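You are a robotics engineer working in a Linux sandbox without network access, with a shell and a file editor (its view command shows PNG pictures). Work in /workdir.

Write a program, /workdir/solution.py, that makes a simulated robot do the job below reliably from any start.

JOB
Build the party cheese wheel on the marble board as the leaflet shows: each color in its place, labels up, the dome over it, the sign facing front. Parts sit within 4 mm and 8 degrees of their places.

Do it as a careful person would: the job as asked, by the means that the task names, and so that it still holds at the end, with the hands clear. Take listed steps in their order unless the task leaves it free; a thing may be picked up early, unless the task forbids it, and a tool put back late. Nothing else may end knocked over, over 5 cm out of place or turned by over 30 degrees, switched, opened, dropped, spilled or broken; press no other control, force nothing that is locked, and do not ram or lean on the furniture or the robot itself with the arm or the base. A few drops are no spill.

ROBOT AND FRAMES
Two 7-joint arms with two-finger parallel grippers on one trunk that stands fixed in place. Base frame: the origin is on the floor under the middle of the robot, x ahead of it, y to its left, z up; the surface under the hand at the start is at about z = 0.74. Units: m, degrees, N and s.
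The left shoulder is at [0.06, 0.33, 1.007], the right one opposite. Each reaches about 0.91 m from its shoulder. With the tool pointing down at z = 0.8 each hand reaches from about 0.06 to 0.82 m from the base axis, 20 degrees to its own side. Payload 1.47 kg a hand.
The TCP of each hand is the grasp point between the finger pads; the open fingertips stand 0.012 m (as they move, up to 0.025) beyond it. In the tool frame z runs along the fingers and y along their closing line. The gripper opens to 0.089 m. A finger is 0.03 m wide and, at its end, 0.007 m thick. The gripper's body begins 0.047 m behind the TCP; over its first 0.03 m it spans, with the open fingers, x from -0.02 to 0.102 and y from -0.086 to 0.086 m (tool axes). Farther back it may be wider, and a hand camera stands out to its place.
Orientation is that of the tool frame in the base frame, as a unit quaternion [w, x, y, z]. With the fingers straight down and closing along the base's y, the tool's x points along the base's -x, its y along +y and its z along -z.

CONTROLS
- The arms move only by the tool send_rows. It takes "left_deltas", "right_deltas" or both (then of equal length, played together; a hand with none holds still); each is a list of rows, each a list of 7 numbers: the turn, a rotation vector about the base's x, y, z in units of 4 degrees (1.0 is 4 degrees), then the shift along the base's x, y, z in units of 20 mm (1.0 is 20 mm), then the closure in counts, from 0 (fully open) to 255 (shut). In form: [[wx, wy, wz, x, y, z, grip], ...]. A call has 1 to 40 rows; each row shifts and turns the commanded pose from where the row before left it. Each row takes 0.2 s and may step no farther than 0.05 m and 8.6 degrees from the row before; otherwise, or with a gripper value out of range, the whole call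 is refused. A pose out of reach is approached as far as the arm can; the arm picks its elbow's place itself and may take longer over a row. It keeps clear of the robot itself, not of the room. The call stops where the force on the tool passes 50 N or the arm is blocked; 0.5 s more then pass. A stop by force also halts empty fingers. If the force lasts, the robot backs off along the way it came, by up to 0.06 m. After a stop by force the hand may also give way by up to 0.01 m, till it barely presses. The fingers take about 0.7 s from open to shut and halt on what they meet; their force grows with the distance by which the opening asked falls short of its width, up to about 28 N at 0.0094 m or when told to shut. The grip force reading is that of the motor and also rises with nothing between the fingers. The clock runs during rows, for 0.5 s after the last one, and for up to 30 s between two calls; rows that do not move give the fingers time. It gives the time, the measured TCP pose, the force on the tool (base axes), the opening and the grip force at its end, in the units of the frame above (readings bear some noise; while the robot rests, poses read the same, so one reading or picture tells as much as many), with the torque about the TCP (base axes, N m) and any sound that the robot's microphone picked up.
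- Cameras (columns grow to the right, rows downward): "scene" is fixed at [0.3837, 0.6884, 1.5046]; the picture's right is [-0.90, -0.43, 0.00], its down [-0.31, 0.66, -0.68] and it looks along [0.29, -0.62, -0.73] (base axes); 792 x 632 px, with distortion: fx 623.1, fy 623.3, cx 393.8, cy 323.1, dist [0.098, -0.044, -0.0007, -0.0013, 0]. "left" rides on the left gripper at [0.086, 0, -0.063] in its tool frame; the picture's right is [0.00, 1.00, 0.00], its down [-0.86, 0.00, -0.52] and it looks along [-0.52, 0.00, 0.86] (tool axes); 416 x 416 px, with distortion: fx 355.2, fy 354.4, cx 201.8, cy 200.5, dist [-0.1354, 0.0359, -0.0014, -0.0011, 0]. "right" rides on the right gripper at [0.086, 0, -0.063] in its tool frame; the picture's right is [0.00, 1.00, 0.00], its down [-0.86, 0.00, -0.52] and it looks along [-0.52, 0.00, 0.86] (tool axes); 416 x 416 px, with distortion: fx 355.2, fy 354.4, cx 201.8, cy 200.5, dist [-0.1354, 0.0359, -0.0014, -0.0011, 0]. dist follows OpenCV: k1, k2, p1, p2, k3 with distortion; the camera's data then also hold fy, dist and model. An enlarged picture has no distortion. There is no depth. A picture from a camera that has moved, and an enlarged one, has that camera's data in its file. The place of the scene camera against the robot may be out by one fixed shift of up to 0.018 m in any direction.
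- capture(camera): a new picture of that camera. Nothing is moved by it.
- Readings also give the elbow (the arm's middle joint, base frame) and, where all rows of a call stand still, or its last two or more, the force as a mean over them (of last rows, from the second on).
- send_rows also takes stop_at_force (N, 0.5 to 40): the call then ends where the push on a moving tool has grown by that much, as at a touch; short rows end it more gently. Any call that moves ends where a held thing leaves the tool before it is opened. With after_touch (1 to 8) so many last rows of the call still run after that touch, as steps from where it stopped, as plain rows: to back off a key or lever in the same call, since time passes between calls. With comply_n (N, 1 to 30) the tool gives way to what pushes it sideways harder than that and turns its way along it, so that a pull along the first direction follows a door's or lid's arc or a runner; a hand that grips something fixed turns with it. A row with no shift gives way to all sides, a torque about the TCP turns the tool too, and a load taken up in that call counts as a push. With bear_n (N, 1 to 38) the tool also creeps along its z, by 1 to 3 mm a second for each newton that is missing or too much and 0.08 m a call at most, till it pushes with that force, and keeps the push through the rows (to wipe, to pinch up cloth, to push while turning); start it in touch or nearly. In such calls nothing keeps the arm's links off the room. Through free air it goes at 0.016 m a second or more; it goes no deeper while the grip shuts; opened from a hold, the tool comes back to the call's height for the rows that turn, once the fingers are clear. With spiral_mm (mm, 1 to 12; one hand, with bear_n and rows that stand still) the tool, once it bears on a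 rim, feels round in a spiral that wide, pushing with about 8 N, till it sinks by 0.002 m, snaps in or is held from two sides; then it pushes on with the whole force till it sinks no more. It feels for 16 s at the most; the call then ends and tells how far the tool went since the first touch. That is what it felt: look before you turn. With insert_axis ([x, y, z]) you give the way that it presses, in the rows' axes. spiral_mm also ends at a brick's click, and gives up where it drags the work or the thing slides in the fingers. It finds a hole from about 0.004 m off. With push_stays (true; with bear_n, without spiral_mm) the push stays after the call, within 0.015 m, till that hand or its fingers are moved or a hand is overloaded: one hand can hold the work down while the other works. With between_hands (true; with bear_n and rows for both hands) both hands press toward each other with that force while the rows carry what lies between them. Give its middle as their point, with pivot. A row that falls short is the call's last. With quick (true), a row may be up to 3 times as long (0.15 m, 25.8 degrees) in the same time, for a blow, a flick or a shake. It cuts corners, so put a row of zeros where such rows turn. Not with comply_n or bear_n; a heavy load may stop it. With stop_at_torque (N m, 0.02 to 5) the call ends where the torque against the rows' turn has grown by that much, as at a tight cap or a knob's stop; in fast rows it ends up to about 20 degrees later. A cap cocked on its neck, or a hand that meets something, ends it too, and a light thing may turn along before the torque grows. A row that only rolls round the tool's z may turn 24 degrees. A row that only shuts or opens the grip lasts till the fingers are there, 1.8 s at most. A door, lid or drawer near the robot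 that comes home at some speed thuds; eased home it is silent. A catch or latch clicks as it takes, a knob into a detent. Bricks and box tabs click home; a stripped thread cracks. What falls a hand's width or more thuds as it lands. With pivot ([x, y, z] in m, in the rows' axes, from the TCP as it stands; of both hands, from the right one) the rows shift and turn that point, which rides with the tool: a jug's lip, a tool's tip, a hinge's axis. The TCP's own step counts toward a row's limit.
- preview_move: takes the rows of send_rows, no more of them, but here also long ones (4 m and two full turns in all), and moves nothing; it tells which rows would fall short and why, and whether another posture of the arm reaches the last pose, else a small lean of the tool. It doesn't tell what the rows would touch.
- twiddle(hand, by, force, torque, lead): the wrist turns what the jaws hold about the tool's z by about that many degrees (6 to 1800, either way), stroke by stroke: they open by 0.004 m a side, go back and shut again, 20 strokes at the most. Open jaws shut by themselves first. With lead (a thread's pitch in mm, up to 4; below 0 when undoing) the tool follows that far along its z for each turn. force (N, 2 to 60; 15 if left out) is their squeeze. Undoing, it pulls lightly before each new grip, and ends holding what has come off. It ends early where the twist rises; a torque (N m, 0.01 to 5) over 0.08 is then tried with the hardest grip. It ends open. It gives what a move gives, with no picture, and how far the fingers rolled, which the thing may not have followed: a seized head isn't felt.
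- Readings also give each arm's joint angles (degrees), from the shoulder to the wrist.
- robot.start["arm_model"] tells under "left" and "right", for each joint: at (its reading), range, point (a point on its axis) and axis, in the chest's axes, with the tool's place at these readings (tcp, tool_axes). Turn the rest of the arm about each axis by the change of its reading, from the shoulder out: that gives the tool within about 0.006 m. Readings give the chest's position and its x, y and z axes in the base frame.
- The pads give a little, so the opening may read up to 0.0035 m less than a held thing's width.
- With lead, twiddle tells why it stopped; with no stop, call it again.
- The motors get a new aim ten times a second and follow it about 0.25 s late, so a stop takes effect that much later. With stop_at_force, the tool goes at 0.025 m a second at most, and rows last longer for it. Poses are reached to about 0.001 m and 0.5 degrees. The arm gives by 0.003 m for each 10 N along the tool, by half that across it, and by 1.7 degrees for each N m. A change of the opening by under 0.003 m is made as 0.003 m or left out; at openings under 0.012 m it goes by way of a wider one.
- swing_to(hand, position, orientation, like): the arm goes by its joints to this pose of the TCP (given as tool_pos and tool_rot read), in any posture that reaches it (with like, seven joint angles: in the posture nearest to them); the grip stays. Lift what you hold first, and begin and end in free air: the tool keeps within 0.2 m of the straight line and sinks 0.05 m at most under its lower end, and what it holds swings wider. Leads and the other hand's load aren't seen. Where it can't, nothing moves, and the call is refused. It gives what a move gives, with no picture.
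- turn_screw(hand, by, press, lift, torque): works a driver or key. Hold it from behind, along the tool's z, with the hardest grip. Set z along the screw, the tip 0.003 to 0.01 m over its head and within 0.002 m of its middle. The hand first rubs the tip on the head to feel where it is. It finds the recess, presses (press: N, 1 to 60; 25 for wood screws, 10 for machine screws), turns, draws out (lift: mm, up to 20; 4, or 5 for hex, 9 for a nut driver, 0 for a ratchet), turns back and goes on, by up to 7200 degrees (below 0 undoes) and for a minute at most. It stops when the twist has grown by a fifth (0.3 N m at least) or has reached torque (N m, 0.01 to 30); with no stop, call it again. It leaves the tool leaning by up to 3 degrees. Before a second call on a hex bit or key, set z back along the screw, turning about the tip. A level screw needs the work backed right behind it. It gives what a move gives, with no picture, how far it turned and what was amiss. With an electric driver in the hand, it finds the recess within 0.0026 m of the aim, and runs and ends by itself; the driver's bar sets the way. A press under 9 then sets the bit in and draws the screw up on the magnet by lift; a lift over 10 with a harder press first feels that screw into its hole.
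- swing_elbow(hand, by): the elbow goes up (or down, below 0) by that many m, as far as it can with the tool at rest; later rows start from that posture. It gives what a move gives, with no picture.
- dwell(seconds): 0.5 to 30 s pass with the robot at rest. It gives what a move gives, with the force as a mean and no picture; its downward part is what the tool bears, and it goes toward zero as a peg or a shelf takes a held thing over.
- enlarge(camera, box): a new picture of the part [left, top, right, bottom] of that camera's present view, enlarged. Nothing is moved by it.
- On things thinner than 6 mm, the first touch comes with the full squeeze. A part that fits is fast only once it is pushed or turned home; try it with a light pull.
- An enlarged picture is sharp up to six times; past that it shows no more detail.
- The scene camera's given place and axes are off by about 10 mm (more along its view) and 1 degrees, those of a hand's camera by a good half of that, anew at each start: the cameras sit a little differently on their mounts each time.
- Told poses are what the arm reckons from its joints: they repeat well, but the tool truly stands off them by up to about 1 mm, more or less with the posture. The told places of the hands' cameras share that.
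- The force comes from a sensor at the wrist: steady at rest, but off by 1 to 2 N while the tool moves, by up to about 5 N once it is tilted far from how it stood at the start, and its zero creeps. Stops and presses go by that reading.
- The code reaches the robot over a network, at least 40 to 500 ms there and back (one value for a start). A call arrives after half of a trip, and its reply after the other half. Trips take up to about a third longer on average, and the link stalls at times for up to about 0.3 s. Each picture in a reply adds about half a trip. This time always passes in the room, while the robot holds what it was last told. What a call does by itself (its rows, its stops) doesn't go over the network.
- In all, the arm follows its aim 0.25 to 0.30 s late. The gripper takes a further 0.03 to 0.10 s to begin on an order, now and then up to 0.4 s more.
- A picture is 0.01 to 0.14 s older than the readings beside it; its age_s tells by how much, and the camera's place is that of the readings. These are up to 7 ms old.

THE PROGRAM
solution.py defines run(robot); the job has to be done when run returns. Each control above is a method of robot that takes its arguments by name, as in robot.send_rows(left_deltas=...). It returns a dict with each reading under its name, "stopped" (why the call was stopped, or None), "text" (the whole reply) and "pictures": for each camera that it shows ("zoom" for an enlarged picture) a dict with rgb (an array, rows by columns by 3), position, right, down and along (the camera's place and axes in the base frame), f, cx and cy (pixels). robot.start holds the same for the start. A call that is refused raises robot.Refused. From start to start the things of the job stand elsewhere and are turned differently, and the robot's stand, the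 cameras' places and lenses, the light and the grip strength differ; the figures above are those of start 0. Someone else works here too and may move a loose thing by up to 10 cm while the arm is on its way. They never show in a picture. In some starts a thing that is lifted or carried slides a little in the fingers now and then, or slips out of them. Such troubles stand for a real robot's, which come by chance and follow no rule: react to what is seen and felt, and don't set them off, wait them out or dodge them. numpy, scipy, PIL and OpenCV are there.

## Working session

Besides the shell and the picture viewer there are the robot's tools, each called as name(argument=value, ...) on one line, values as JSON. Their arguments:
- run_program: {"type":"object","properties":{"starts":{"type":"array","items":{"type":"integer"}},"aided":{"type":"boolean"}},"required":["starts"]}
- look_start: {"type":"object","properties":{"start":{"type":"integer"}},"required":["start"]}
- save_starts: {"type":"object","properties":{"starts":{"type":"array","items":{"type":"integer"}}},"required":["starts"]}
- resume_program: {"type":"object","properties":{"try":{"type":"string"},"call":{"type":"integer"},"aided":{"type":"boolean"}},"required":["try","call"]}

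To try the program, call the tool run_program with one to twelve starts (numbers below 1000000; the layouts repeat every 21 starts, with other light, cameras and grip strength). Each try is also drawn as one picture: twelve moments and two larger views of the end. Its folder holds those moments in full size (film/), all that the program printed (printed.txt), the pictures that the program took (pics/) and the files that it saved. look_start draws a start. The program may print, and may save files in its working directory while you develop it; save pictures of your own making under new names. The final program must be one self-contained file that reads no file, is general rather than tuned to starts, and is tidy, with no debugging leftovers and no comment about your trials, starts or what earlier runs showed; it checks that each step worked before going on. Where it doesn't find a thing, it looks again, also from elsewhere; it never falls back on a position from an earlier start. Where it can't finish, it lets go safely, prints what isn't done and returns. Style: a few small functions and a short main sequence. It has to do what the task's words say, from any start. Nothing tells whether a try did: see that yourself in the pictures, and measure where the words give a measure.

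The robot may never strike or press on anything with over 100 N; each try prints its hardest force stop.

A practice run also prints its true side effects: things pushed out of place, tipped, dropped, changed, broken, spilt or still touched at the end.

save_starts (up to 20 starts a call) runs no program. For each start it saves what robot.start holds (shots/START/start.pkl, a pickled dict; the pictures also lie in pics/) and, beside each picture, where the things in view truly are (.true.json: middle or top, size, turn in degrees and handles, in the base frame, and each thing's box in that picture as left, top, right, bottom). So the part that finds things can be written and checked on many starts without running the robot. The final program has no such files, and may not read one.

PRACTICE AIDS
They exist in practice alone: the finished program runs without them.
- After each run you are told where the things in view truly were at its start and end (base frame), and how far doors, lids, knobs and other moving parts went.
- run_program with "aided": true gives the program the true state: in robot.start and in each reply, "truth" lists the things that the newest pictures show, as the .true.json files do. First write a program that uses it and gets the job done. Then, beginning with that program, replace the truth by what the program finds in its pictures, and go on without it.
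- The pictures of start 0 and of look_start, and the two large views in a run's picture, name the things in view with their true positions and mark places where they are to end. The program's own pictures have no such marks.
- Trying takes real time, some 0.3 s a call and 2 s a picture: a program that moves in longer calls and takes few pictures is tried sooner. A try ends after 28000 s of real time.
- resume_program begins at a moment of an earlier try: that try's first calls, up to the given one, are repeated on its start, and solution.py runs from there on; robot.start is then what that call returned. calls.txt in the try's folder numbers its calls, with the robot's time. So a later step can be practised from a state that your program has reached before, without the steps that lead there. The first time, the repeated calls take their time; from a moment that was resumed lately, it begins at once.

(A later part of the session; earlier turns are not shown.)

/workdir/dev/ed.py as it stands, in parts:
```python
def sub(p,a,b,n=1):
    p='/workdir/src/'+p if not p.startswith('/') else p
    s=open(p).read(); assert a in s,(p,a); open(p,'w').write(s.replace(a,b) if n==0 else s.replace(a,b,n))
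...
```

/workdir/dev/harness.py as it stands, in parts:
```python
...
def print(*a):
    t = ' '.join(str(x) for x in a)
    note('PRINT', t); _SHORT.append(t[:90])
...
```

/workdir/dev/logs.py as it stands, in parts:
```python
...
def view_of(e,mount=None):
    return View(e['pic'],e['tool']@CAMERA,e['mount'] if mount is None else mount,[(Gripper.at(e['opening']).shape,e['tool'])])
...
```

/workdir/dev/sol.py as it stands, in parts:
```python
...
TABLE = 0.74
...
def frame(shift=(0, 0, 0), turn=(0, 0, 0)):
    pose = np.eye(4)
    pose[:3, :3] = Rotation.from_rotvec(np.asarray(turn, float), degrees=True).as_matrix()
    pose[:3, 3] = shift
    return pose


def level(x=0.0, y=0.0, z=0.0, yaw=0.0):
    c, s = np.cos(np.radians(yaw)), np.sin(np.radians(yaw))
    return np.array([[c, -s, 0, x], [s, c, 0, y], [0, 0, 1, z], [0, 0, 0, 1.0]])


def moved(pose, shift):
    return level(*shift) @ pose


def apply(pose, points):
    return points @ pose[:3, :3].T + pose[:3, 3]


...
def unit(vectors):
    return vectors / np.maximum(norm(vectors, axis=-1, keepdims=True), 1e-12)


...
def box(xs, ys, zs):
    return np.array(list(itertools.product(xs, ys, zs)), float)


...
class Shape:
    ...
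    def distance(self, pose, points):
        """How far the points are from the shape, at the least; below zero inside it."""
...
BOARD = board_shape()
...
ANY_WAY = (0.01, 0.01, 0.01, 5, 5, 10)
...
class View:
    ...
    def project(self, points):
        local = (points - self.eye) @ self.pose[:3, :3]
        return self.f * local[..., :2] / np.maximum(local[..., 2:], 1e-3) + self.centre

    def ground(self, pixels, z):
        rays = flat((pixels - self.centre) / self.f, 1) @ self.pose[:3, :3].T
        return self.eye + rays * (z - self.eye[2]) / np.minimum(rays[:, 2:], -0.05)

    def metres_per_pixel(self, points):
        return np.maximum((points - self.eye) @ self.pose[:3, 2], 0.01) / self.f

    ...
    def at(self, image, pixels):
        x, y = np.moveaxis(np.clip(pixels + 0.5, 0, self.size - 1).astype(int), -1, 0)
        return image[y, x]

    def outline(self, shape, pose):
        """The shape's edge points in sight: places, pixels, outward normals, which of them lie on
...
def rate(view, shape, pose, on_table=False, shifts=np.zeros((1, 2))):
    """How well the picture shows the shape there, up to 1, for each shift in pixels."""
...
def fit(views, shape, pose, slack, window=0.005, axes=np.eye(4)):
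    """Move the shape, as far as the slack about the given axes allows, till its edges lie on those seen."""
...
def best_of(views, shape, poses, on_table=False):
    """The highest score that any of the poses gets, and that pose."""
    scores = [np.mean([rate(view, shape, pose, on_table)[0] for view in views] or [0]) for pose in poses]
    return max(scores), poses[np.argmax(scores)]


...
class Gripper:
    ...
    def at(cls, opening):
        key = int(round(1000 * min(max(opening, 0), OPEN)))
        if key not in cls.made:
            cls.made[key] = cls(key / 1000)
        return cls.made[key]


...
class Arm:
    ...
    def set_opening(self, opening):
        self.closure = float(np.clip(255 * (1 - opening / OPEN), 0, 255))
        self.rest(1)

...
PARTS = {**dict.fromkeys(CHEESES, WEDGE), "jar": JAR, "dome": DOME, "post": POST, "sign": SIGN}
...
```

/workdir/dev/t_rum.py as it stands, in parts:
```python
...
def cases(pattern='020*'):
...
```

```bash
cd /workdir; cat src/7_handling.py; cat dev/build.sh; cat dev/t_rum.py; cat dev/collect.py; cat dev/inject.py dev/inj2.py
```

```text
# ---------------------------------------------------------------- handling

# How deep each part goes into its seat, and where to feel for the seat when the part stands on its rim.
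SINK = {WEDGE: 0.012, JAR: 0.008, DOME: 0.012, POST: 0.022, SIGN: 0.012}
NUDGES = 0.0007 * np.array([(0, 0, 0), (0, 0, 0), (1, 0, 0), (-1, 0, 0), (0, 1, 0), (0, -1, 0)])


def check_identity(bench, view, thing):
    """Make sure, from near by, that a thing is what it was taken for and lies the way round that it seemed to."""
    name, pose = thing.name, thing.pose
    turn_the_right_way(view, thing)
    name_wedges(bench)
    if thing.name != name or gap(thing.pose, pose)[1] > 90:
        raise Trouble("it looks different from near by")
    thing.checked = True


def close_on(bench, arm, thing, grip, width):
    """Bring the open fingers round a thing, look again, and grip it."""
    arm.feel_to(thing.pose @ grip)
    if gap(arm.pose, thing.pose @ grip)[0] > 0.003:
        raise Trouble("the fingers met something")
    locate(bench, arm, thing)
    tool = moved(thing.pose @ grip, UP * max(0, (arm.pose - thing.pose @ grip)[2, 3]))
    if gap(arm.pose, tool)[0] > 0.005:
        raise Trouble("it is not between the fingers")
    arm.aim(tool, apply(inv(grip), thing.shape.middle))
    arm.set_opening(0)
    note("gripped", thing, arm.opening, width)
    if not -0.004 < arm.opening - width < 0.003:
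        raise Trouble("the grip did not take")
    arm.load, arm.grip, arm.width, arm.source = thing, inv(thing.pose) @ tool, arm.opening, thing.pose


def pick(bench, arm, thing, grip, width):
    """Look at a thing from above it, grip and lift it, and see how it hangs."""
    arm.set_opening(width + SPARE)
    bench.go(arm, backed_off(thing.pose @ grip, HOVER))
    check_identity(bench, locate(bench, arm, thing), thing)
    above = backed_off(thing.pose @ grip, HOVER)
    try:
        arm.shift_to(above)
        close_on(bench, arm, thing, grip, width)
    except Trouble:
        bench.mishaps.append(thing.pose @ grip)
        arm.set_opening(width + SPARE)
        arm.shift_to(above)
        bench.forget(thing)
        raise
    arm.rise(0.03)
    measure_load(bench, arm)


def measure_load(bench, arm):
    """Measure how the load sits in the fingers, and return the picture. The larger a slide, the clearer it has to show."""
    thing, tool = arm.load, arm.pose
    expected, pads = tool @ inv(arm.grip), tool @ level(z=0.015)
    view = bench.screened(arm.picture(apply(expected, thing.shape.middle * 0.5), 0.035 + thing.shape.radius), thing)
    slides = [moved(pads @ frame(turn=(0, angle, 0)) @ inv(pads) @ expected, -drop * UP) for angle in range(-24, 25, 8) for drop in (0, 0.005, 0.01)]
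    fits = [fit([view], thing.shape, pose, IN_HAND, 0.003, tool) for pose in slides]
    choices = [expected, *fits]
    sizes = np.array([len(view.outline(thing.shape, pose)[0]) + 1 for pose in choices])
    scores = np.array([rate(view, thing.shape, pose)[0] for pose in choices]) * np.minimum(sizes / sizes[0], 1)
    doubts = np.array([0] + [0.01 + 10 * distance + 0.003 * angle for distance, angle in (gap(expected, pose) for pose in fits)])
    best = np.argmax(scores - doubts)
    note("in hand", thing, scores[0], scores.max(), scores[best], (inv(tool) @ choices[best] - inv(arm.grip))[:3, 3] * 1000, turn_between(inv(arm.grip), inv(tool) @ choices[best]))
    if scores[best] < 0.4 or not arm.holds:
        raise Trouble("it is not seen in the fingers")
    thing.pose, arm.grip = choices[best], inv(choices[best]) @ tool
    return view


def measure_base(bench, view, base):
    slack = (0.003, 0.003, 0.0002, 1, 1, 2) if base.shape is POST else (0.003, 0.003, 0.0002, 0.01, 0.01, 1)
    score, pose = search(bench.screened(view, base), base.shape, [base.pose], 0.004, slack)
    note("base", base, score, pose)
    if score < 0.35:
        base.checked = False
        raise Trouble(f"the {base.name} is not where it was")
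    base.pose = pose if base.shape is POST else level(*pose[:2, 3], TABLE, heading(pose))


def support(bench, thing, pose):
    """What a thing at this pose stands in, if not on the table."""
    under = pose[None, :3, 3] - 0.005 * UP
    return next((other for other in bench.things if other is not thing and other.shape.distance(other.pose, under)[0] < 0), None)


def clear_above(bench, arm, goal):
    """The lowest tool pose that holds the load clear above a goal."""
    poses = [moved(goal @ arm.grip, height * UP) for height in np.arange(0.02, 0.2, 0.005)]
    return next((pose for pose in poses if bench.is_clear(arm, pose)), poses[-1])


def lower_into(arm, goal, sink, early):
    """Lower the load till it touches, or to where it has to be let go early; tell whether it is in."""
    def height():
        return (arm.pose @ inv(arm.grip) - goal)[2, 3]

    foot = inv(arm.grip)[:3, 3]
    arm.aim(moved(goal @ arm.grip, height() * UP), foot)
    if arm.lower(height() - sink - 0.004):
        arm.aim(moved(goal @ arm.grip, (sink + 0.004) * UP), foot)
        arm.lower(height() - (early or -0.004))
    if not arm.holds:
        raise Trouble("it slipped from the fingers")
    note("lowered", arm.load, height() * 1000, early, np.array(arm.state[arm.hand + "_contact_force"]))
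    return height() < max(0.006, early + 0.0015)


def let_go(arm, pose):
    thing, arm.load, arm.grip = arm.load, None, None
    thing.pose = pose
    arm.set_opening(arm.width + SPARE)
    arm.shift_to(backed_off(arm.pose, HOVER))


def put(bench, arm, goal):
    """Carry the load over its goal, look, and set it down; try again while it stands on a rim."""
    thing = arm.load
    base = support(bench, thing, goal)
    pocket = bool(base) and thing.shape is WEDGE
    # The dark post is seen better beside its dark socket than over it.
    aside = goal[:3, 1] * np.sign(goal[1, 1]) * (0.036 if arm.hand == "left" else -0.036) * (bool(base) and thing.shape is POST)
    for nudge in NUDGES:
        bench.go(arm, moved(clear_above(bench, arm, goal), aside))
        view = measure_load(bench, arm)
        if base:
            offset = inv(base.pose) @ goal
            measure_base(bench, view, base)
            goal = base.pose @ offset
        early = min(early_release(bench, thing, goal @ arm.grip, arm.width), 0.007) * pocket
        if hand_room(bench, thing, moved(goal @ arm.grip, early * UP), arm.width) < -0.0012 or strain(arm.hand, goal @ arm.grip) == np.inf:
            raise Trouble("it has slid too far in the fingers")
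        if lower_into(arm, moved(goal, goal[:3, :3] @ nudge), SINK[thing.shape] * bool(base), early):
            let_go(arm, goal)
            locate(bench, arm, thing, SEATED if pocket else ON_TABLE)
            return
        arm.rise(0.015)
    bench.mishaps.append(goal @ arm.grip)
    raise Trouble("it does not go in")


def free_hands(bench):
    """After trouble: put back what is still held, and forget where the load is."""
    for arm in bench.arms:
        thing = arm.load
        if thing:
            arm.rest(3)
            if arm.holds:
                bench.go(arm, clear_above(bench, arm, arm.source))
                arm.lower((arm.pose - arm.source @ arm.grip)[2, 3] + 0.01)
            let_go(arm, arm.pose @ inv(arm.grip))
            bench.forget(thing)


def carry(bench, thing, goals):
    arm, grip, width, goal = plan(bench, thing, goals)
    pick(bench, arm, thing, grip, width)
    put(bench, arm, goal)


def make_room(bench, thing):
    """Take the nearest loose part away from a thing that cannot be gripped."""
    skin, fixed = apply(thing.pose, thing.shape.skin), [thing, *seated(bench)]
    loose = {other: other.shape.distance(other.pose, skin).min() for other in bench.things
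             if other.name in PARTS and other.shape is not SIGN and other not in fixed}
    if min(loose.values(), default=1) > 0.07:
        bench.forget(thing)
        raise Trouble("there is no room to grip it")
    other = min(loose, key=loose.get)
    away = [pose for pose in stopovers(bench, other, RESTS[other.shape][:1]) if norm((pose - thing.pose)[:2, 3]) > 0.08 + other.shape.radius]
    carry(bench, other, away)


def next_places(bench, thing):
    """Where a part may go next. What has a label to be checked is first stood up on the table, a wedge on its rind by way of its side."""
    if thing.upright or thing.shape in (POST, SIGN):
        return seats(bench, thing.name)
    on_rind = thing.shape is WEDGE and thing.pose[2, 0] < -0.9
    return stopovers(bench, thing, [lying(WEDGE, (0, side, 0)) for side in (1, -1)] if on_rind else RESTS[thing.shape][:1])


def move_on(bench, thing):
    """Make one move toward a part's place."""
    if thing.shape is JAR or not thing.upright:
        inspect(bench, thing)
    try:
        carry(bench, thing, next_places(bench, thing))
    except NoGrip:
        make_room(bench, thing)
    if thing.shape is SIGN and in_place(bench, "sign"):
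        inspect(bench, thing)


# ---------------------------------------------------------------- the job

def follow_board(bench):
    """Find the board anew, with the parts that sit on it."""
    board, riders = bench.get("board"), seated(bench)
    pose = find_board(bench, bench.arms[1])
    for thing in riders:
        thing.pose = pose @ inv(board.pose) @ thing.pose
    board.pose, board.checked = pose, True


def review(bench, names):
    """Look at these parts again, and forget any that is no longer seen where it was put."""
    board, arm = bench.get("board"), bench.nearest_arm(bench.get("board").middle)
    if bench.face(arm, board.middle + 0.04 * UP, 0.3, slants=range(8, 60, 8)):
        for thing in filter(None, map(bench.get, names)):
            with contextlib.suppress(Trouble):
                locate(bench, arm, thing, margin=0.15)


def build_in(bench, name):
    """Bring a part to its place, looking for it and starting over as often as is needed."""
    for _ in range(12):
        try:
            free_hands(bench)
            if not bench.get("board").checked:
                follow_board(bench)
            if not bench.get(name):
                look_for(bench, name)
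            if not in_place(bench, name):
                move_on(bench, bench.get(name))
            if in_place(bench, name):
                return
        except Trouble as trouble:
            print(f"{name}: {trouble}")
    raise GiveUp(f"the {name} could not be placed")


def build(bench, names):
    """Place these parts in their order, till a last look finds them all in place."""
    for _ in range(3):
        for name in names:
            build_in(bench, name)
        review(bench, names)
        if all(in_place(bench, name) for name in names):
            return
    raise GiveUp("the parts do not stay in place")


def run(robot):
    bench = Bench(robot)
    try:
        get_ready(bench)
        survey(bench)
        build(bench, [*CHEESES, "jar"])
        build(bench, ["dome", "post", "sign"])
    except (Trouble, GiveUp) as trouble:
        print(f"Stopped: {trouble}.")
    with contextlib.suppress(Trouble):
        free_hands(bench)
    for arm in bench.arms:
        with contextlib.suppress(Trouble):
            bench.park(arm)
    undone = [name for name in PARTS if not in_place(bench, name)]
    print("Not in place: " + ", ".join(undone) if undone else "The party wheel is built.")
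#!/bin/bash
# usage: build.sh [extra files]; "final" builds without harness
cd /workdir
if [ "$1" = final ]; then cat src/[0-9]*.py | grep -v '^ *note(' > solution.py; else cat src/[0-9]*.py dev/notes.py "$@" dev/harness.py > solution.py; fi
cat src/[0-9]*.py dev/notes.py > dev/sol.py
python3 -c "import ast;ast.parse(open('solution.py').read())"
from logs import *
import sol,sys,time,copy; sol.QUIET=True
from scipy.ndimage import gaussian_filter
SH=dict(WEDGE=WEDGE,JAR=JAR,DOME=DOME,POST=POST,SIGN=SIGN,BLOCK=BLOCK,BOARD=BOARD,LEAFLET=LEAFLET)
def cases(pattern='020*'):
    for p in sorted(glob.glob('/workdir/runs/'+pattern)):
        L=load(p)
        for tag,g in itertools.groupby(enumerate(L),lambda x:x[1]['tag']):
            g=list(g)
            if not tag: continue
            E=[e for i,e in g[1:]]
            known=[(SH[s],q) for n,s,q in E[0]['things'] if n!='keepout']
            t=[t for e in E for t in e['truth'] if tag in t['name'] and not(tag=='sign' and 'wheel' not in t['name'])]
            yield p[-7:],tag,E,known,(t[-1] if t else None)
if __name__=='__main__':
    ims=[]
    for run,tag,E,known,t in cases():
        print(run,tag,len(E),E[0]['target'].round(3),t and (t['centre'],t['tilt']))
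        im=E[0]['pic']['rgb'].copy(); cv2.putText(im,f'{len(ims)} {tag}',(5,25),0,.9,(255,255,0),2); ims.append(cv2.resize(im,(250,250),interpolation=cv2.INTER_AREA))
    while len(ims)%8: ims.append(ims[0]*0)
    cv2.imwrite('m1.png',np.vstack([np.hstack(ims[k:k+8]) for k in range(0,len(ims),8)])[...,::-1])


# ================================================================ DEV DATA COLLECTION
def _drop(bench, name, where, rng):
    thing = bench.get(name)
    if not thing: return
    arm, grip, width, goal = plan(bench, thing, [level(*where[:2], TABLE + 0.05, yaw) for yaw in range(0, 360, 30)] if name != 'sign' else [moved(thing.pose, 0.035 * UP)])
    pick(bench, arm, thing, grip, width)
    tool = goal @ arm.grip
    if name == 'post': tool = moved(tool, -0.012 * UP)
    bench.go(arm, tool)
    turn = rng.uniform(5, 25) if name in ('sign', 'post') else rng.uniform(0, 35)
    p = arm.pose; s = -np.sign(p[2, 0] + 1e-6) * turn
    arm.shift_to(p @ frame(turn=(0, s, 0)))
    seen = apply(arm.pose @ inv(arm.grip), thing.shape.middle)
    arm.load = arm.grip = None
    arm.set_opening(arm.width + 0.014); arm.rest(3); arm.rise(0.08)
    bench.forget(thing)
    point = np.r_[seen[:2] + rng.normal(0, 0.015, 2), TABLE + 0.035]
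    _TAG[0] = name
    arm = bench.nearest_arm(point)
    bench.overlook(arm, *point[:2]); arm.picture(point, 0.12)
    bench.look_round(point, 0.12)
    _TAG[0] = ''
    bench.things.append(Thing('keepout', Shape([box([-1e-3, 1e-3], [-1e-3, 1e-3], [0, 1e-3])], unseen=[box([-.03, .03], [-.03, .03], [0, 0.085])]), level(*seen[:2], TABLE)))
def run(robot):
    rng = np.random.default_rng(int(abs(robot.start['left_tool_pos'][0]) * 1e4))
    bench = Bench(robot)
    get_ready(bench); survey(bench)
    names = list(CHEESES); rng.shuffle(names)
    for name in names[:2]: build_in(bench, name)
    b = bench.get('board').pose
    sites = [(-0.085, 0.085), (-0.085, -0.085), (0.03, 0.09), (0.03, -0.09), (-0.02, 0.0)]
    order = rng.permutation(5)
    for name, k in zip([*names[2:5], 'jar', 'post'], order):
        try: _drop(bench, name, apply(b, np.r_[sites[k] + rng.normal(0, 0.008, 2), 0]), rng)
        except Trouble as t: print(name, t); free_hands(bench)
    try: _drop(bench, 'sign', (0, 0), rng)
    except Trouble as t: print('sign', t)


# ================================================================ DEV FAULT INJECTION
import sys as _s2
_DROPS = {}
_rise = Arm.rise
def _bad_rise(self, height):
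    if _s2._getframe(1).f_code.co_name == 'pick' and self.load.name in _DROPS:
        lift, turn, side = _DROPS.pop(self.load.name)
        note('INJECT', self.load.name, lift, turn, side)
        self.shift_to(moved(self.pose, lift * UP))
        if turn:
            p = self.pose; s = -np.sign(p[2, 0] + 1e-6) * turn
            self.shift_to(p @ frame(turn=(0, s, 0)) if strain(self.hand, p @ frame(turn=(0, s, 0))) < np.inf else p @ frame(turn=(0, -s, 0)))
        a = _RNG.uniform(0, 6.3); d = side * np.array([np.cos(a), np.sin(a), 0])
        self.closure = float(np.clip(255 * (1 - (self.width + 0.012) / OPEN), 0, 255))
        self.send([(np.zeros(3), d / 2)] * 2 + [(np.zeros(3), np.zeros(3))] * 3)
        self.shift_to(moved(self.pose, 0.05 * UP))
        self.set_opening(0)
        raise Trouble('INJECTED drop')
    _rise(self, height)
Arm.rise = _bad_rise
def run(robot):
    global _RNG
    _RNG = np.random.default_rng(int(abs(robot.start['left_tool_pos'][0]) * 1e4) + SEED)
    u = _RNG.uniform
    _DROPS.update(PLAN(u))
    bench = Bench(robot)
    get_ready(bench); survey(bench)
    for name in TESTED:
        try:
            build_in(bench, name); print('OK', name)
        except GiveUp as e:
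            print('GIVEUP', e)
    free_hands(bench)
    for arm in bench.arms: bench.park(arm)
SEED = 0
TESTED = ['swiss', 'post', 'sign']
PLAN = lambda u: dict(swiss=(0.05, 55, 0.01), post=(0.04, u(20, 35), u(0, 0.02)), sign=(u(0.03, 0.05), u(8, 30), u(0, 0.01)))
```

```bash
cd /workdir; cat dev/ed.py dev/logs.py dev/harness.py dev/notes.py; cd dev; python3 t_rum.py
```

```text
def sub(p,a,b,n=1):
    p='/workdir/src/'+p if not p.startswith('/') else p
    s=open(p).read(); assert a in s,(p,a); open(p,'w').write(s.replace(a,b) if n==0 else s.replace(a,b,n))
def block(p,start,end,new):
    p='/workdir/src/'+p
    s=open(p).read(); i=s.index(start); j=s.index(end,i+1) if end else len(s); open(p,'w').write(s[:i]+new+s[j:])
import pickle, glob, numpy as np, cv2
from sol import *
from mont import mont
def load(run):
    p=run if run.startswith('/') else glob.glob('/workdir/runs/'+run)[0]
    L=pickle.load(open(p+'/log.pkl','rb'))
    for e in L: e['pic']['rgb']=cv2.imdecode(e['pic']['rgb'],1)
    return L
def view_of(e,mount=None):
    return View(e['pic'],e['tool']@CAMERA,e['mount'] if mount is None else mount,[(Gripper.at(e['opening']).shape,e['tool'])])
def draw(e,view,items,scale=1):
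    im=cv2.resize(e['pic']['rgb'],None,fx=scale,fy=scale,interpolation=cv2.INTER_CUBIC).copy()
    for shape,pose,col in items:
        _,px,_,_,_=view.outline(shape,pose)
        for p in px: cv2.circle(im,(int((p[0]+.5)*scale*8),int((p[1]+.5)*scale*8)),6,col,-1,cv2.LINE_AA,3)
    return im
def true_pose(t):
    n=t['name']; c=t['centre']
    if 'cheese piece' in n: return WEDGE,level(c[0],c[1],c[2]-0.022,t['yaw']-90)
    if 'jar' in n: return JAR,level(c[0],c[1],c[2]-0.032,t['yaw']-90)
    if 'dome' in n: return DOME,level(c[0],c[1],c[2]-0.0545,t['yaw'])
    if 'post' in n: return POST,level(c[0],c[1],c[2]-0.058,t['yaw']+90)
    if 'sign' in n: return SIGN,level(c[0],c[1],c[2]-0.029,t['yaw']+90)
    if 'board' in n: return BOARD,level(c[0]-0.018,c[1],TABLE,t['yaw']+90)


# ================================================================ DEV HARNESS
import pickle as _pickle, time as _time, traceback as _tb, builtins as _bi, sys as _sys
_LOG = []
_TAG = ['']
_SHORT = []
def print(*a):
    t = ' '.join(str(x) for x in a)
    note('PRINT', t); _SHORT.append(t[:90])
_View_init = View.__init__
def _view_init(self, picture, told, mount, screens):
    _View_init(self, picture, told, mount, screens)
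    self.picture = picture
View.__init__ = _view_init
_Bench_init = Bench.__init__
def _bench_init(self, robot):
    global _B
    _Bench_init(self, robot); _B = self
Bench.__init__ = _bench_init
_Arm_picture = Arm.picture
def _picture(self, target=None, radius=0.0):
    view = _Arm_picture(self, target, radius)
    f = _sys._getframe(1); callers = []
    while f and len(callers) < 3: callers.append(f.f_code.co_name); f = f.f_back
    pic = dict(view.picture); pic['rgb'] = cv2.imencode('.png', pic['rgb'])[1]
    _LOG.append(dict(hand=self.hand, tag=_TAG[0], caller='<'.join(callers), pic=pic, mount=self.mount.copy(), tool=self.pose, opening=self.opening,
                     target=None if target is None else np.array(target), radius=radius, truth=_R.last_truth, call=_R.calls,
                     things=[(t.name, _NAMES.get(t.shape, 'LEAFLET'), t.pose.copy()) for t in _B.things],
                     load=self.load.name if self.load else None, grip=self.grip))
    return view
Arm.picture = _picture
class _Robot:
    def __init__(self, robot):
        self._r = robot; self.start = robot.start; self.Refused = robot.Refused; self.calls = 0; self.last_truth = robot.start.get('truth'); self.states = []; self.seen = {t['name']: t for t in robot.start.get('truth') or []}
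    def __getattr__(self, name):
        f = getattr(self._r, name)
        def call(**k):
            self.calls += 1
            try:
                r = f(**k)
            except self.Refused as e:
                note('REFUSED', name, str(e)[:300]); raise
            if r.get('truth') is not None:
                self.last_truth = r['truth']
                for t in r['truth']:
                    o = self.seen.get(t['name'])
                    held = any(a.load and (a.load.name in t['name'] or a.load.name == 'wedge') for a in _B.arms) and not (t['name'] == 'sign post' and any(a.load and a.load.name == 'sign' for a in _B.arms))
                    if o and not held and (norm(np.subtract(o['centre'], t['centre'])) > 0.0018 or abs(wrap(o['yaw'] - t['yaw'])) > 2.5):
                        note('   truth', t['name'][:8], o['centre'], o['yaw'], '->', t['centre'], t['yaw'], 'tilt', t['tilt'])
                    if not o or norm(np.subtract(o['centre'], t['centre'])) > 0.0018 or abs(wrap(o['yaw'] - t['yaw'])) > 2.5: self.seen[t['name']] = t
            if name != 'enlarge': self.states.append((self.calls, name, k, {a: b for a, b in r.items() if a not in ('pictures', 'text', 'truth')}))
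            if r.get('stopped') and 'as much as was asked' not in r['stopped']: note('STOPPED', name, r['stopped'][:300])
            for l in r.get('text', '').split('\n'):
                if 'sound' in l or 'heard' in l: note('SOUND', l[:200])
            return r
        return call
_run = run
def run(robot):
    global _R
    _R = _Robot(robot)
    t = _time.process_time()
    try:
        _run(_R)
    except Exception:
        note(_tb.format_exc()); _SHORT.append('CRASH ' + _tb.format_exc()[-300:])
    finally:
        _pickle.dump(_LOG, open('log.pkl', 'wb'))
        _pickle.dump(_R.states, open('states.pkl', 'wb'))
        note('calls', _R.calls, 'pictures', len(_LOG), 'cpu', round(_time.process_time() - t))
        open('notes.txt', 'w').write('\n'.join(_NOTES) + '\n')
        _bi.print(' | '.join(_SHORT[-8:]))


# ================================================================ DEV NOTES
_NOTES = []
_NAMES = {WEDGE: 'WEDGE', JAR: 'JAR', DOME: 'DOME', POST: 'POST', SIGN: 'SIGN', BLOCK: 'BLOCK', BOARD: 'BOARD'}
def _fmt(a):
    if isinstance(a, Thing): return a.name
    if isinstance(a, Shape): return _NAMES.get(a, '?')
    if isinstance(a, np.ndarray) and a.shape == (4, 4):
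        if a[2, 2] < -0.3 and a[2, 3] > 0: return f"<{a[0,3]*1000:.1f} {a[1,3]*1000:.1f} {a[2,3]*1000:.1f} yaw {heading(a):.1f} lean {np.degrees(np.arcsin(np.clip(a[2,0],-1,1))):.0f}/{np.degrees(np.arcsin(np.clip(a[2,1],-1,1))):.0f}>"
        return f"<{a[0,3]*1000:.1f} {a[1,3]*1000:.1f} {a[2,3]*1000:.1f} yaw {heading(a):.1f} tilt {np.degrees(np.arccos(np.clip(a[2,2],-1,1))):.1f}>"
    if isinstance(a, np.ndarray): return str(a.round(4).tolist())
    if isinstance(a, float): return f"{a:.4g}"
    return str(a)
def note(*args):
    g = globals()
    line = (f"[c{g['_R'].calls} p{len(g['_LOG'])-1}] " if '_R' in g else '') + ' '.join(_fmt(a) for a in args)
    _NOTES.append(line)
    if '_R' not in g and not g.get('QUIET'): print(line)
_start1 wine 5 [0.598 0.097 0.775] ([0.552, 0.158, 0.762], 180)
_start1 brie 5 [0.682 0.101 0.775] ([0.661, 0.179, 0.759], 90)
_start1 pepper 5 [0.627 0.017 0.775] ([0.618, 0.037, 0.791], 18)
_start1 jar 5 [ 0.555 -0.067  0.775] ([0.478, -0.091, 0.762], 90)
_start1 post 5 [ 0.65  -0.079  0.775] ([0.732, -0.125, 0.753], 85)
_start1 sign 4 [ 0.849 -0.338  0.775] ([0.866, -0.329, 0.763], 90)
start10 sage 5 [ 0.517 -0.12   0.775] ([0.508, -0.13, 0.782], 0)
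start10 post 5 [0.497 0.032 0.775] ([0.526, 0.088, 0.746], 90)
start10 sign 5 [ 0.718 -0.413  0.775] ([0.779, -0.435, 0.741], 90)
start14 pepper 5 [ 0.563 -0.128  0.775] ([0.558, -0.116, 0.782], 0)
start14 brie 5 [0.545 0.046 0.775] ([0.604, 0.103, 0.766], 90)
start14 smoked 5 [ 0.656 -0.146  0.775] ([0.635, -0.19, 0.759], 90)
start14 post 5 [0.66  0.065 0.775] ([0.715, 0.057, 0.766], 90)
start14 sign 4 [ 0.79  -0.399  0.775] ([0.813, -0.412, 0.759], 129)
start17 edam 5 [0.615 0.122 0.775] ([0.631, 0.154, 0.759], 90)
start17 sage 5 [0.574 0.005 0.775] ([0.564, 0.004, 0.792], 11)
start17 jar 5 [0.52  0.089 0.775] ([0.509, 0.101, 0.792], 0)
start17 post 5 [ 0.607 -0.071  0.775] ([0.65, -0.116, 0.763], 108)
start17 sign 5 [ 0.691 -0.334  0.775] ([0.776, -0.334, 0.741], 90)
_start3 edam 5 [0.619 0.109 0.775] ([0.651, 0.164, 0.759], 90)
_start3 swiss 5 [0.533 0.086 0.775] ([0.494, 0.096, 0.782], 0)
_start3 pepper 5 [ 0.477 -0.071  0.775] ([0.51, -0.073, 0.782], 0)
_start3 jar 5 [ 0.623 -0.086  0.775] ([0.634, -0.161, 0.762], 90)
_start3 post 5 [0.567 0.005 0.775] ([0.586, 0.011, 0.78], 90)
_start7 cheddar 5 [ 0.648 -0.107  0.775] ([0.647, -0.142, 0.759], 90)
_start7 sage 5 [0.629 0.077 0.775] ([0.653, 0.133, 0.767], 127)
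_start7 post 5 [0.49  0.108 0.775] ([0.501, 0.098, 0.766], 90)
_start7 sign 4 [ 0.775 -0.373  0.775] ([0.819, -0.342, 0.741], 90)
```

```bash
cd /workdir/dev; cat > e_a.py <<'EOF'
from ed import *
sub('7_handling.py','    arm.set_opening(0)\n','    arm.set_opening(width - SQUEEZE)\n')
sub('7_handling.py','# How deep each part','SQUEEZE = 0.014\n# How deep each part')
EOF
python3 e_a.py; grep -n "SQUEEZE" ../src/*; python3 -c "
from logs import *
" 
```

```text
../src/7_handling.py:5:SQUEEZE = 0.014
../src/7_handling.py:31:    arm.set_opening(width - SQUEEZE)
```

View /workdir/dev/m1.png

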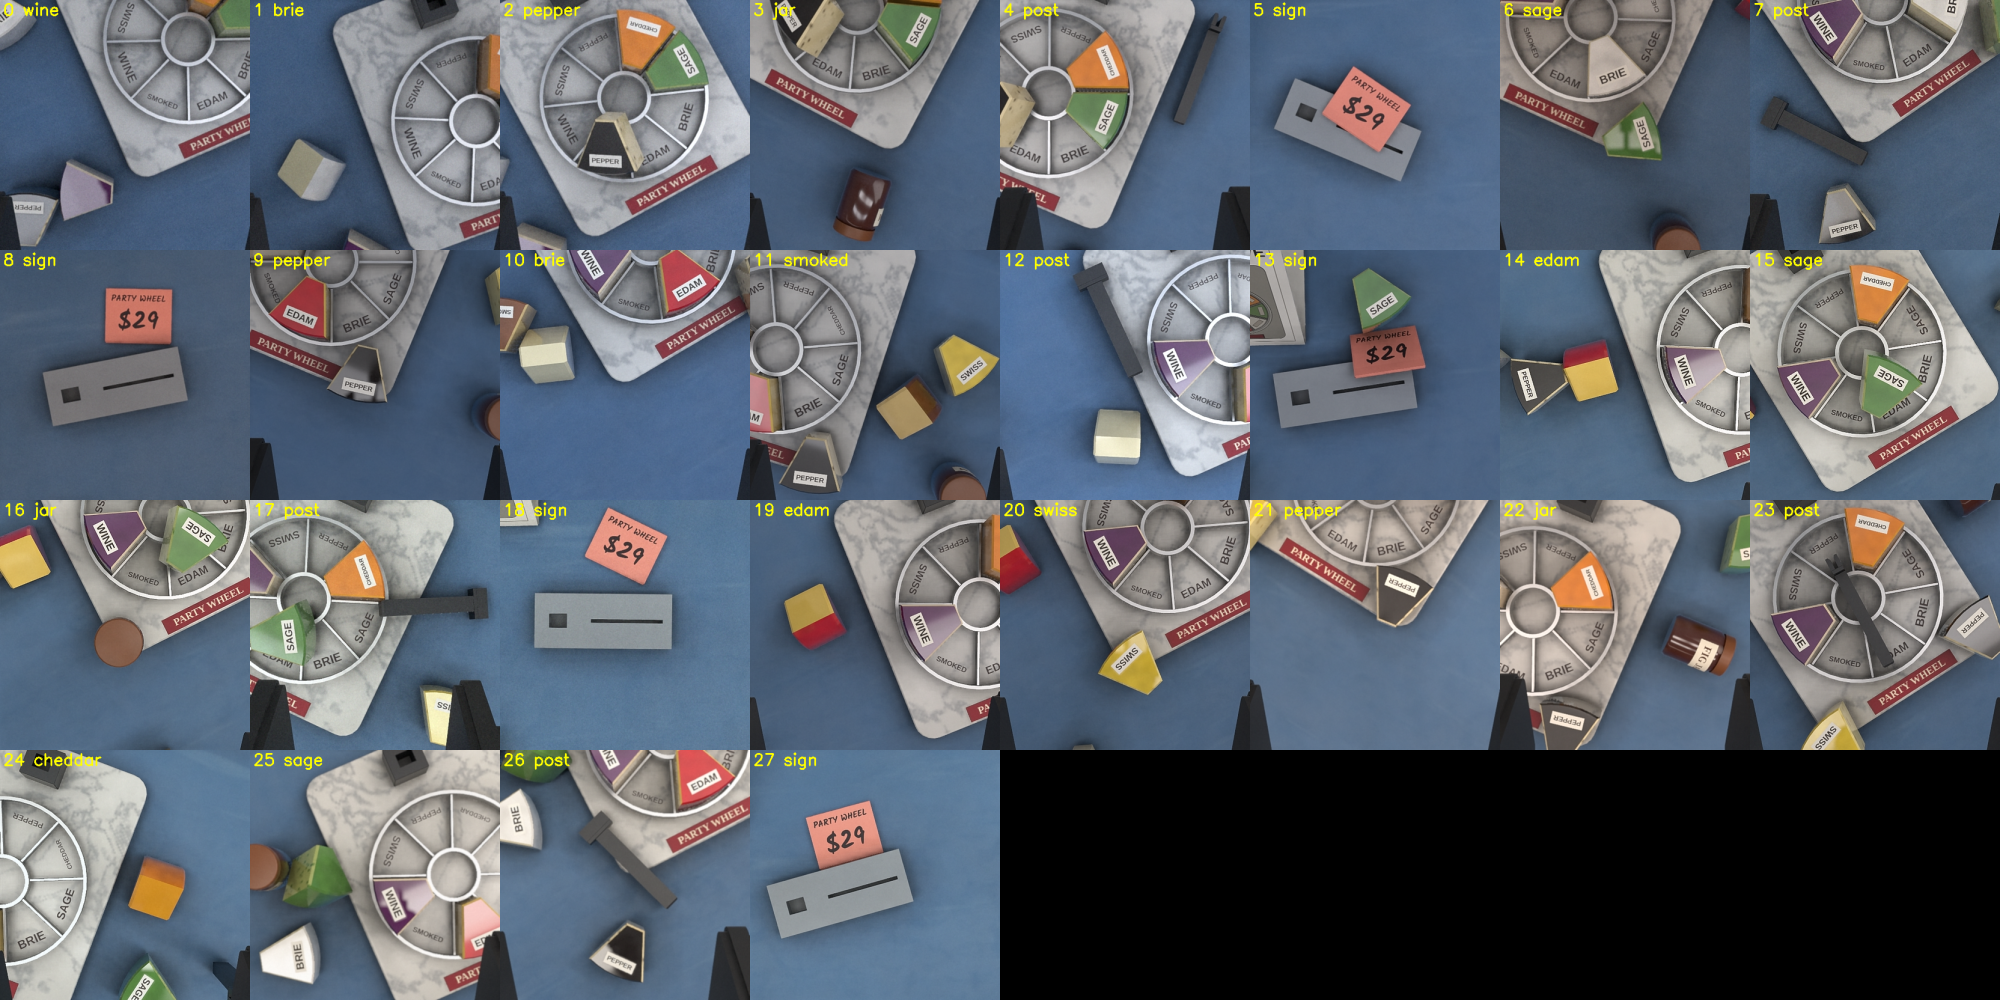

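```bash
cd /workdir/dev; cat > t_rum2.py <<'EOF'
from t_rum import *
def blurred(view, size):
    coarse = copy.copy(view)
    sigma = size / view.metres_per_pixel(view.ground(view.size[None] / 2, TABLE))[0]
    coarse.edges = gaussian_filter(view.edges, sigma) * sigma
    coarse.edges = coarse.edges / np.maximum(np.abs(coarse.edges), 1)
    return coarse
def rummage(views, shape, point, known, N=1200, K=120, M=12, blur=0.002):
    top, *sides = [blurred(view, blur) for view in views]
    top.screens = []
    grid = box(*[np.linspace(-0.1, 0.1, 51)] * 2, [0])
    shifts = top.project(point + grid) - top.project(point)
    ok = ((top.project(point+grid)>0.06*top.size)&(top.project(point+grid)<0.94*top.size)).all(1)
    grid,shifts=grid[ok],shifts[ok]
    poses = [frame(point, turn) @ level(*-shape.middle) for turn in Rotation.random(N, random_state=0).as_rotvec(degrees=True)]
    t0=time.time()
    scores = np.array([rate(top, shape, pose, shifts=shifts) for pose in poses])
    t1=time.time()
    cands = []
    # best orientations per shift, local maxima
    flatbest = scores.max(0); 
    order = np.argsort(-scores.ravel())[:20000]
    taken = []
    for o in order:
        k, s = divmod(o, len(grid))
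        if any(k == kk and norm(grid[s]-grid[ss])<0.02 for kk, ss in taken): continue
        if sum(norm(grid[s]-grid[ss])<0.012 for kk, ss in taken)>=12: continue
        taken.append((k, s))
        if len(taken) >= K: break
    for k, s in taken:
        a, b = unit(point - top.eye), unit(point + grid[s] - top.eye)
        pose = frame(top.eye, np.degrees(np.cross(a, b))) @ level(*-top.eye) @ poses[k]
        mid = apply(pose, shape.middle)
        spots = np.vstack([top.ground(top.project(mid)[None], TABLE + h) for h in np.arange(0.002, 0.11, 0.004)])
        pose0 = moved(pose, spots[12] - mid)
        sc = 0
        for v in sides:
            vv = copy.copy(v); vv.screens = []
            sc = sc + rate(vv, shape, pose0, shifts=v.project(spots) - v.project(spots[12]))
        j = np.argmax(sc)
        cands.append(((sc[j] + scores[k, s]) / len(views), moved(pose, spots[j] - mid)))
    cands.sort(key=lambda c: -c[0])
    t2=time.time()
    fits = [fit(views, shape, fit(views, shape, pose, (0.01,0.01,0.01,15,15,15), 0.008), ANY_WAY, 0.003) for _, pose in cands[:M]]
    res=[]
    for pose in fits:
        skin=apply(pose,shape.skin)
        depth=min([skin[:,2].min()-TABLE]+[s.distance(q,skin).min() for s,q in known])
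        res.append((best_of(views, shape, [pose])[0], depth, pose))
    return res,(t1-t0,t2-t1,time.time()-t2)
if __name__=='__main__':
    sel=eval(sys.argv[1]) if len(sys.argv)>1 else range(99)
    out={}
    for i,(run,tag,E,known,t) in enumerate(cases()):
        if i not in sel: continue
        views=[view_of(e) for e in E]
        for v in views: v.screens+=known
        shape=PARTS[tag]
        res,T=rummage(views,shape,E[0]['target'],known)
        errs=[norm(apply(p,shape.middle)-t['centre']) for _,_,p in res]
        k=int(np.argmax([r[0] for r in res]))
        good=[j for j,e in enumerate(errs) if e<0.005]
        print(i,tag,'best %.2f depth %.1f err %.1f tilt %.0f/%d'%(res[k][0],res[k][1]*1000,errs[k]*1000,np.degrees(np.arccos(res[k][2][2,2])),t['tilt']),'good',good,'wrongbest %.2f'%max([r[0] for r,e in zip(res,errs) if e>0.005],default=0),np.round(T,1),flush=True)
EOF
OMP_NUM_THREADS=1 python3 t_rum2.py "range(0,28,2)" > /tmp/a.txt 2>&1 & OMP_NUM_THREADS=1 python3 t_rum2.py "range(1,28,2)" > /tmp/b.txt 2>&1; wait; cat /tmp/a.txt /tmp/b.txt | sort -n
```

```text
0 wine best 0.89 depth 0.1 err 1.6 tilt 180/180 good [9] wrongbest 0.64 [29.1  0.6  1.6]
1 brie best 0.85 depth -0.1 err 0.9 tilt 90/90 good [0, 1] wrongbest 0.66 [27.3  0.6  1.7]
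2 pepper best 0.84 depth -5.1 err 99.9 tilt 1/18 good [1, 7] wrongbest 0.84 [24.8  0.5  1.6]
3 jar best 0.70 depth -0.0 err 0.5 tilt 90/90 good [0, 4, 5, 6, 8, 10] wrongbest 0.47 [23.3  0.8  1.5]
4 post best 0.55 depth -9.0 err 16.2 tilt 95/85 good [8] wrongbest 0.55 [28.3  0.5  1.5]
5 sign best 0.95 depth 0.9 err 1.2 tilt 90/90 good [0, 1, 2, 3, 4, 5, 6, 7, 9] wrongbest 0.65 [32.   0.7  0.9]
6 sage best 0.82 depth 0.5 err 1.1 tilt 0/0 good [1, 2, 5, 6] wrongbest 0.69 [23.9  0.5  1.7]
7 post best 0.85 depth -0.3 err 0.4 tilt 90/90 good [1, 2, 3, 4, 6, 8] wrongbest 0.37 [27.9  0.6  1.4]
8 sign best 0.97 depth 0.4 err 1.3 tilt 90/90 good [0, 1, 2, 5, 7] wrongbest 0.54 [34.   0.8  1.2]
9 pepper best 0.87 depth -5.2 err 82.3 tilt 0/0 good [6, 9] wrongbest 0.87 [24.9  0.6  1.8]
10 brie best 0.88 depth -0.2 err 0.5 tilt 90/90 good [2] wrongbest 0.65 [25.5  0.6  1.7]
11 smoked best 0.83 depth 0.0 err 109.2 tilt 180/90 good [4, 5, 8, 9] wrongbest 0.83 [26.7  0.6  1.3]
12 post best 0.75 depth -0.3 err 0.8 tilt 90/90 good [0] wrongbest 0.47 [30.4  0.6  1.5]
13 sign best 0.92 depth -0.8 err 1.5 tilt 50/129 good [0, 8] wrongbest 0.54 [33.3  0.6  0.9]
14 edam best 0.90 depth -11.9 err 0.8 tilt 90/90 good [1, 2, 8, 9] wrongbest 0.86 [27.3  0.6  1.7]
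15 sage best 0.79 depth -5.4 err 65.3 tilt 0/11 good [0, 4, 5] wrongbest 0.79 [23.6  0.5  1.6]
16 jar best 0.85 depth 0.6 err 0.7 tilt 0/0 good [0, 1, 2, 3, 4, 5, 6, 7, 8, 9, 10, 11] wrongbest 0.00 [22.9  0.8  1.7]
17 post best 0.73 depth -0.9 err 1.2 tilt 108/108 good [0] wrongbest 0.49 [30.2  0.7  1.6]
18 sign best 0.96 depth -0.2 err 0.9 tilt 90/90 good [0, 2, 3, 4, 5, 7, 10] wrongbest 0.71 [36.3  0.9  1.1]
19 edam best 0.92 depth 0.1 err 0.5 tilt 90/90 good [0, 6, 7] wrongbest 0.50 [25.5  0.5  1.7]
20 swiss best 0.92 depth 0.3 err 0.4 tilt 0/0 good [0, 4, 5, 7, 8] wrongbest 0.91 [27.3  0.6  1.8]
21 pepper best 0.83 depth -0.1 err 0.6 tilt 0/0 good [0, 1, 2, 3, 4, 5] wrongbest 0.46 [25.7  0.5  1.6]
22 jar best 0.55 depth -6.9 err 1.6 tilt 78/90 good [2] wrongbest 0.43 [22.8  0.7  1.5]
23 post best 0.47 depth -9.6 err 92.0 tilt 89/90 good [] wrongbest 0.47 [32.1  0.6  1.5]
24 cheddar best 0.88 depth 0.4 err 0.3 tilt 90/90 good [0, 1, 2, 3, 9] wrongbest 0.66 [25.3  0.6  1.8]
25 sage best 0.79 depth -0.7 err 0.9 tilt 126/127 good [0, 9] wrongbest 0.61 [24.9  0.6  1.7]
26 post best 0.77 depth -1.0 err 1.0 tilt 90/90 good [4, 6, 10] wrongbest 0.58 [30.6  0.6  1.5]
27 sign best 0.98 depth 0.1 err 1.3 tilt 89/90 good [2] wrongbest 0.71 [33.3  0.8  0.9]
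```

```bash
cd /workdir/dev; cat > t_rum2.py <<'EOF'
from t_rum import *
def blurred(view, size):
    coarse = copy.copy(view)
    sigma = size / view.metres_per_pixel(view.ground(view.size[None] / 2, TABLE))[0]
    edges = gaussian_filter(view.edges, sigma) * sigma
    coarse.edges, coarse.screens = (edges / np.maximum(np.abs(edges), 1)).astype(np.complex64), []
    return coarse
def rough(view, shape, pose, spots):
    _, pixels, normals, _, _ = view.outline(shape, pose)
    if len(pixels)<12: return np.zeros(len(spots))
    every = len(pixels) // 40 + 1
    shifts = view.project(spots) - view.project(apply(pose, shape.middle))
    return (view.at(view.edges, pixels[::every] + shifts[:, None]) * (normals[::every] @ [1, -1j]) ** 2).real.mean(1)
def overlap(known, shape, pose):
    core = apply(pose, np.vstack([shape.skin, shape.middle]))
    return -min([core[:,2].min()-TABLE]+[s.distance(q,core).min() for s,q in known])
def rummage(views, shape, point, known, N=1500, K=600, M=40, blur=0.002):
    top, *sides = [blurred(view, blur) for view in views]
    spots = top.ground(box(*[np.linspace(0.06, 0.94, 48)] * 2, [0])[:, :2] * top.size, point[2])
    spots = spots[np.min([s.distance(q, spots) for s, q in known if s is not BOARD] , axis=0) > 0]
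    poses = [frame(point, turn) @ level(*-shape.middle) for turn in Rotation.random(N, random_state=0).as_rotvec(degrees=True)]
    t0=time.time()
    scores = np.array([rough(top, shape, pose, spots) for pose in poses])
    t1=time.time()
    # the best few turns at each spot
    bestk = np.argsort(-scores, axis=0)[:3]
    vals = np.take_along_axis(scores, bestk, 0)
    cands = []
    for o in np.argsort(-vals.ravel())[:K]:
        r, s = divmod(o, len(spots)); k = bestk[r, s]
        pose = frame(top.eye, np.degrees(np.cross(unit(point - top.eye), unit(spots[s] - top.eye)))) @ level(*-top.eye) @ poses[k]
        mid = apply(pose, shape.middle)
        low = mid[2] - apply(pose, shape.corners)[:, 2].min()
        ray = np.vstack([top.ground(top.project(mid)[None], TABLE + low + h) for h in np.arange(-0.004, 0.07, 0.004)])
        pose0 = moved(pose, ray[5] - mid)
        sc = sum(rough(v, shape, pose0, ray) for v in sides)
        j = np.argmax(sc)
        cands.append(((sc[j] + scores[k, s]) / len(views), moved(pose, ray[j] - mid)))
    cands.sort(key=lambda c: -c[0])
    t2=time.time()
    fits = [fit(views, shape, fit(views, shape, pose, (0.01,0.01,0.01,15,15,15), 0.008), ANY_WAY, 0.003) for _, pose in cands[:M]]
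    res=[(best_of(views, shape, [pose])[0], overlap(known,shape,pose), pose) for pose in fits]
    return res,(t1-t0,t2-t1,time.time()-t2)
if __name__=='__main__':
    sel=eval(sys.argv[1]) if len(sys.argv)>1 else range(99)
    kw=eval('dict(%s)'%sys.argv[2]) if len(sys.argv)>2 else {}
    out={}
    for i,(run,tag,E,known,t) in enumerate(cases()):
        if i not in sel: continue
        views=[view_of(e) for e in E]
        for v in views: v.screens+=known
        shape=PARTS[tag]
        res,T=rummage(views,shape,E[0]['target'],known,**kw)
        errs=[norm(apply(p,shape.middle)-t['centre']) for _,_,p in res]
        k=int(np.argmax([r[0]-(r[1]>0.014) for r in res]))
        good=[j for j,e in enumerate(errs) if e<0.005]
        print(i,tag,'best %.2f depth %.1f err %.1f tilt %.0f/%d'%(res[k][0],res[k][1]*1000,errs[k]*1000,np.degrees(np.arccos(res[k][2][2,2])),t['tilt']),'good',len(good),good[:3],'wrongbest %.2f'%max([r[0] for r,e in zip(res,errs) if e>0.005 and r[1]<0.014],default=0),np.round(T,1),flush=True)
EOF
cat > par.sh <<'EOF'
OMP_NUM_THREADS=1 python3 $1 "range(0,28,2)" "$2" > /tmp/a.txt 2>&1 & OMP_NUM_THREADS=1 python3 $1 "range(1,28,2)" "$2" > /tmp/b.txt 2>&1; wait; cat /tmp/a.txt /tmp/b.txt | sort -n
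EOF
bash par.sh t_rum2.py ""
```

```text
0 wine best 0.75 depth 0.1 err 1.6 tilt 0/180 good 4 [3, 5, 7] wrongbest 0.52 [3.7 1.1 5. ]
1 brie best 0.75 depth 0.1 err 0.9 tilt 90/90 good 3 [0, 1, 17] wrongbest 0.66 [5.9 1.1 5.3]
2 pepper best 0.78 depth 5.9 err 0.9 tilt 162/18 good 7 [0, 1, 2] wrongbest 0.49 [4.4 1.  4.8]
3 jar best 0.71 depth 0.2 err 0.6 tilt 90/90 good 14 [0, 1, 2] wrongbest 0.40 [4.1 1.5 4.6]
4 post best 0.42 depth 9.5 err 11.3 tilt 107/85 good 0 [] wrongbest 0.42 [4.5 1.1 5. ]
5 sign best 0.95 depth -0.9 err 1.2 tilt 90/90 good 8 [0, 1, 2] wrongbest 0.70 [4.6 0.8 3.1]
6 sage best 0.82 depth -0.5 err 1.1 tilt 0/0 good 13 [0, 1, 2] wrongbest 0.54 [5.1 1.1 5.3]
7 post best 0.85 depth 0.3 err 0.4 tilt 90/90 good 4 [0, 1, 2] wrongbest 0.33 [5.  1.1 4.6]
8 sign best 0.97 depth -0.4 err 1.3 tilt 90/90 good 7 [0, 1, 2] wrongbest 0.60 [4.3 0.9 3.7]
9 pepper best 0.85 depth 0.0 err 1.4 tilt 1/0 good 7 [0, 1, 2] wrongbest 0.59 [4.8 1.1 5.3]
10 brie best 0.88 depth 0.2 err 0.5 tilt 90/90 good 4 [4, 26, 27] wrongbest 0.65 [4.2 1.1 5. ]
11 smoked best 0.84 depth -0.1 err 109.1 tilt 0/90 good 5 [0, 3, 4] wrongbest 0.84 [4.5 1.  4.8]
12 post best 0.62 depth 4.0 err 1.6 tilt 93/90 good 2 [0, 9] wrongbest 0.35 [3.6 1.  4.8]
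13 sign best 0.92 depth 0.9 err 1.5 tilt 130/129 good 3 [0, 1, 2] wrongbest 0.08 [4.7 0.8 3.3]
14 edam best 0.89 depth 11.8 err 48.8 tilt 0/90 good 0 [] wrongbest 0.89 [3.5 1.  5. ]
15 sage best 0.71 depth 4.8 err 0.9 tilt 169/11 good 4 [0, 1, 2] wrongbest 0.46 [5.2 1.2 5.6]
16 jar best 0.84 depth -0.6 err 0.7 tilt 0/0 good 37 [0, 1, 2] wrongbest 0.56 [4.9 1.6 5.3]
17 post best 0.73 depth 0.9 err 1.1 tilt 108/108 good 1 [0] wrongbest 0.26 [3.7 1.1 4.1]
18 sign best 0.96 depth 0.2 err 0.9 tilt 90/90 good 4 [0, 1, 2] wrongbest 0.71 [4.4 0.9 3.2]
19 edam best 0.92 depth -0.1 err 0.5 tilt 90/90 good 6 [0, 1, 2] wrongbest 0.68 [4.  1.  4.7]
20 swiss best 0.92 depth -0.3 err 0.4 tilt 0/0 good 17 [0, 1, 2] wrongbest 0.47 [3.9 1.  5. ]
21 pepper best 0.83 depth 0.3 err 0.8 tilt 1/0 good 15 [0, 1, 2] wrongbest 0.58 [3.5 1.  4.9]
22 jar best 0.66 depth 0.6 err 0.9 tilt 90/90 good 8 [0, 5, 6] wrongbest 0.45 [5.  1.7 5.1]
23 post best 0.46 depth 9.4 err 93.0 tilt 90/90 good 0 [] wrongbest 0.46 [4.2 1.1 5. ]
24 cheddar best 0.88 depth -0.4 err 0.3 tilt 90/90 good 4 [0, 1, 6] wrongbest 0.71 [3.9 1.  4.9]
25 sage best 0.79 depth 0.7 err 0.9 tilt 126/127 good 4 [7, 10, 21] wrongbest 0.51 [4.5 1.1 5.1]
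26 post best 0.77 depth 1.0 err 1.0 tilt 90/90 good 3 [0, 8, 10] wrongbest 0.45 [3.6 1.1 4.4]
27 sign best 0.98 depth -0.1 err 1.3 tilt 89/90 good 3 [0, 5, 22] wrongbest 0.57 [4.4 0.8 2.8]
```

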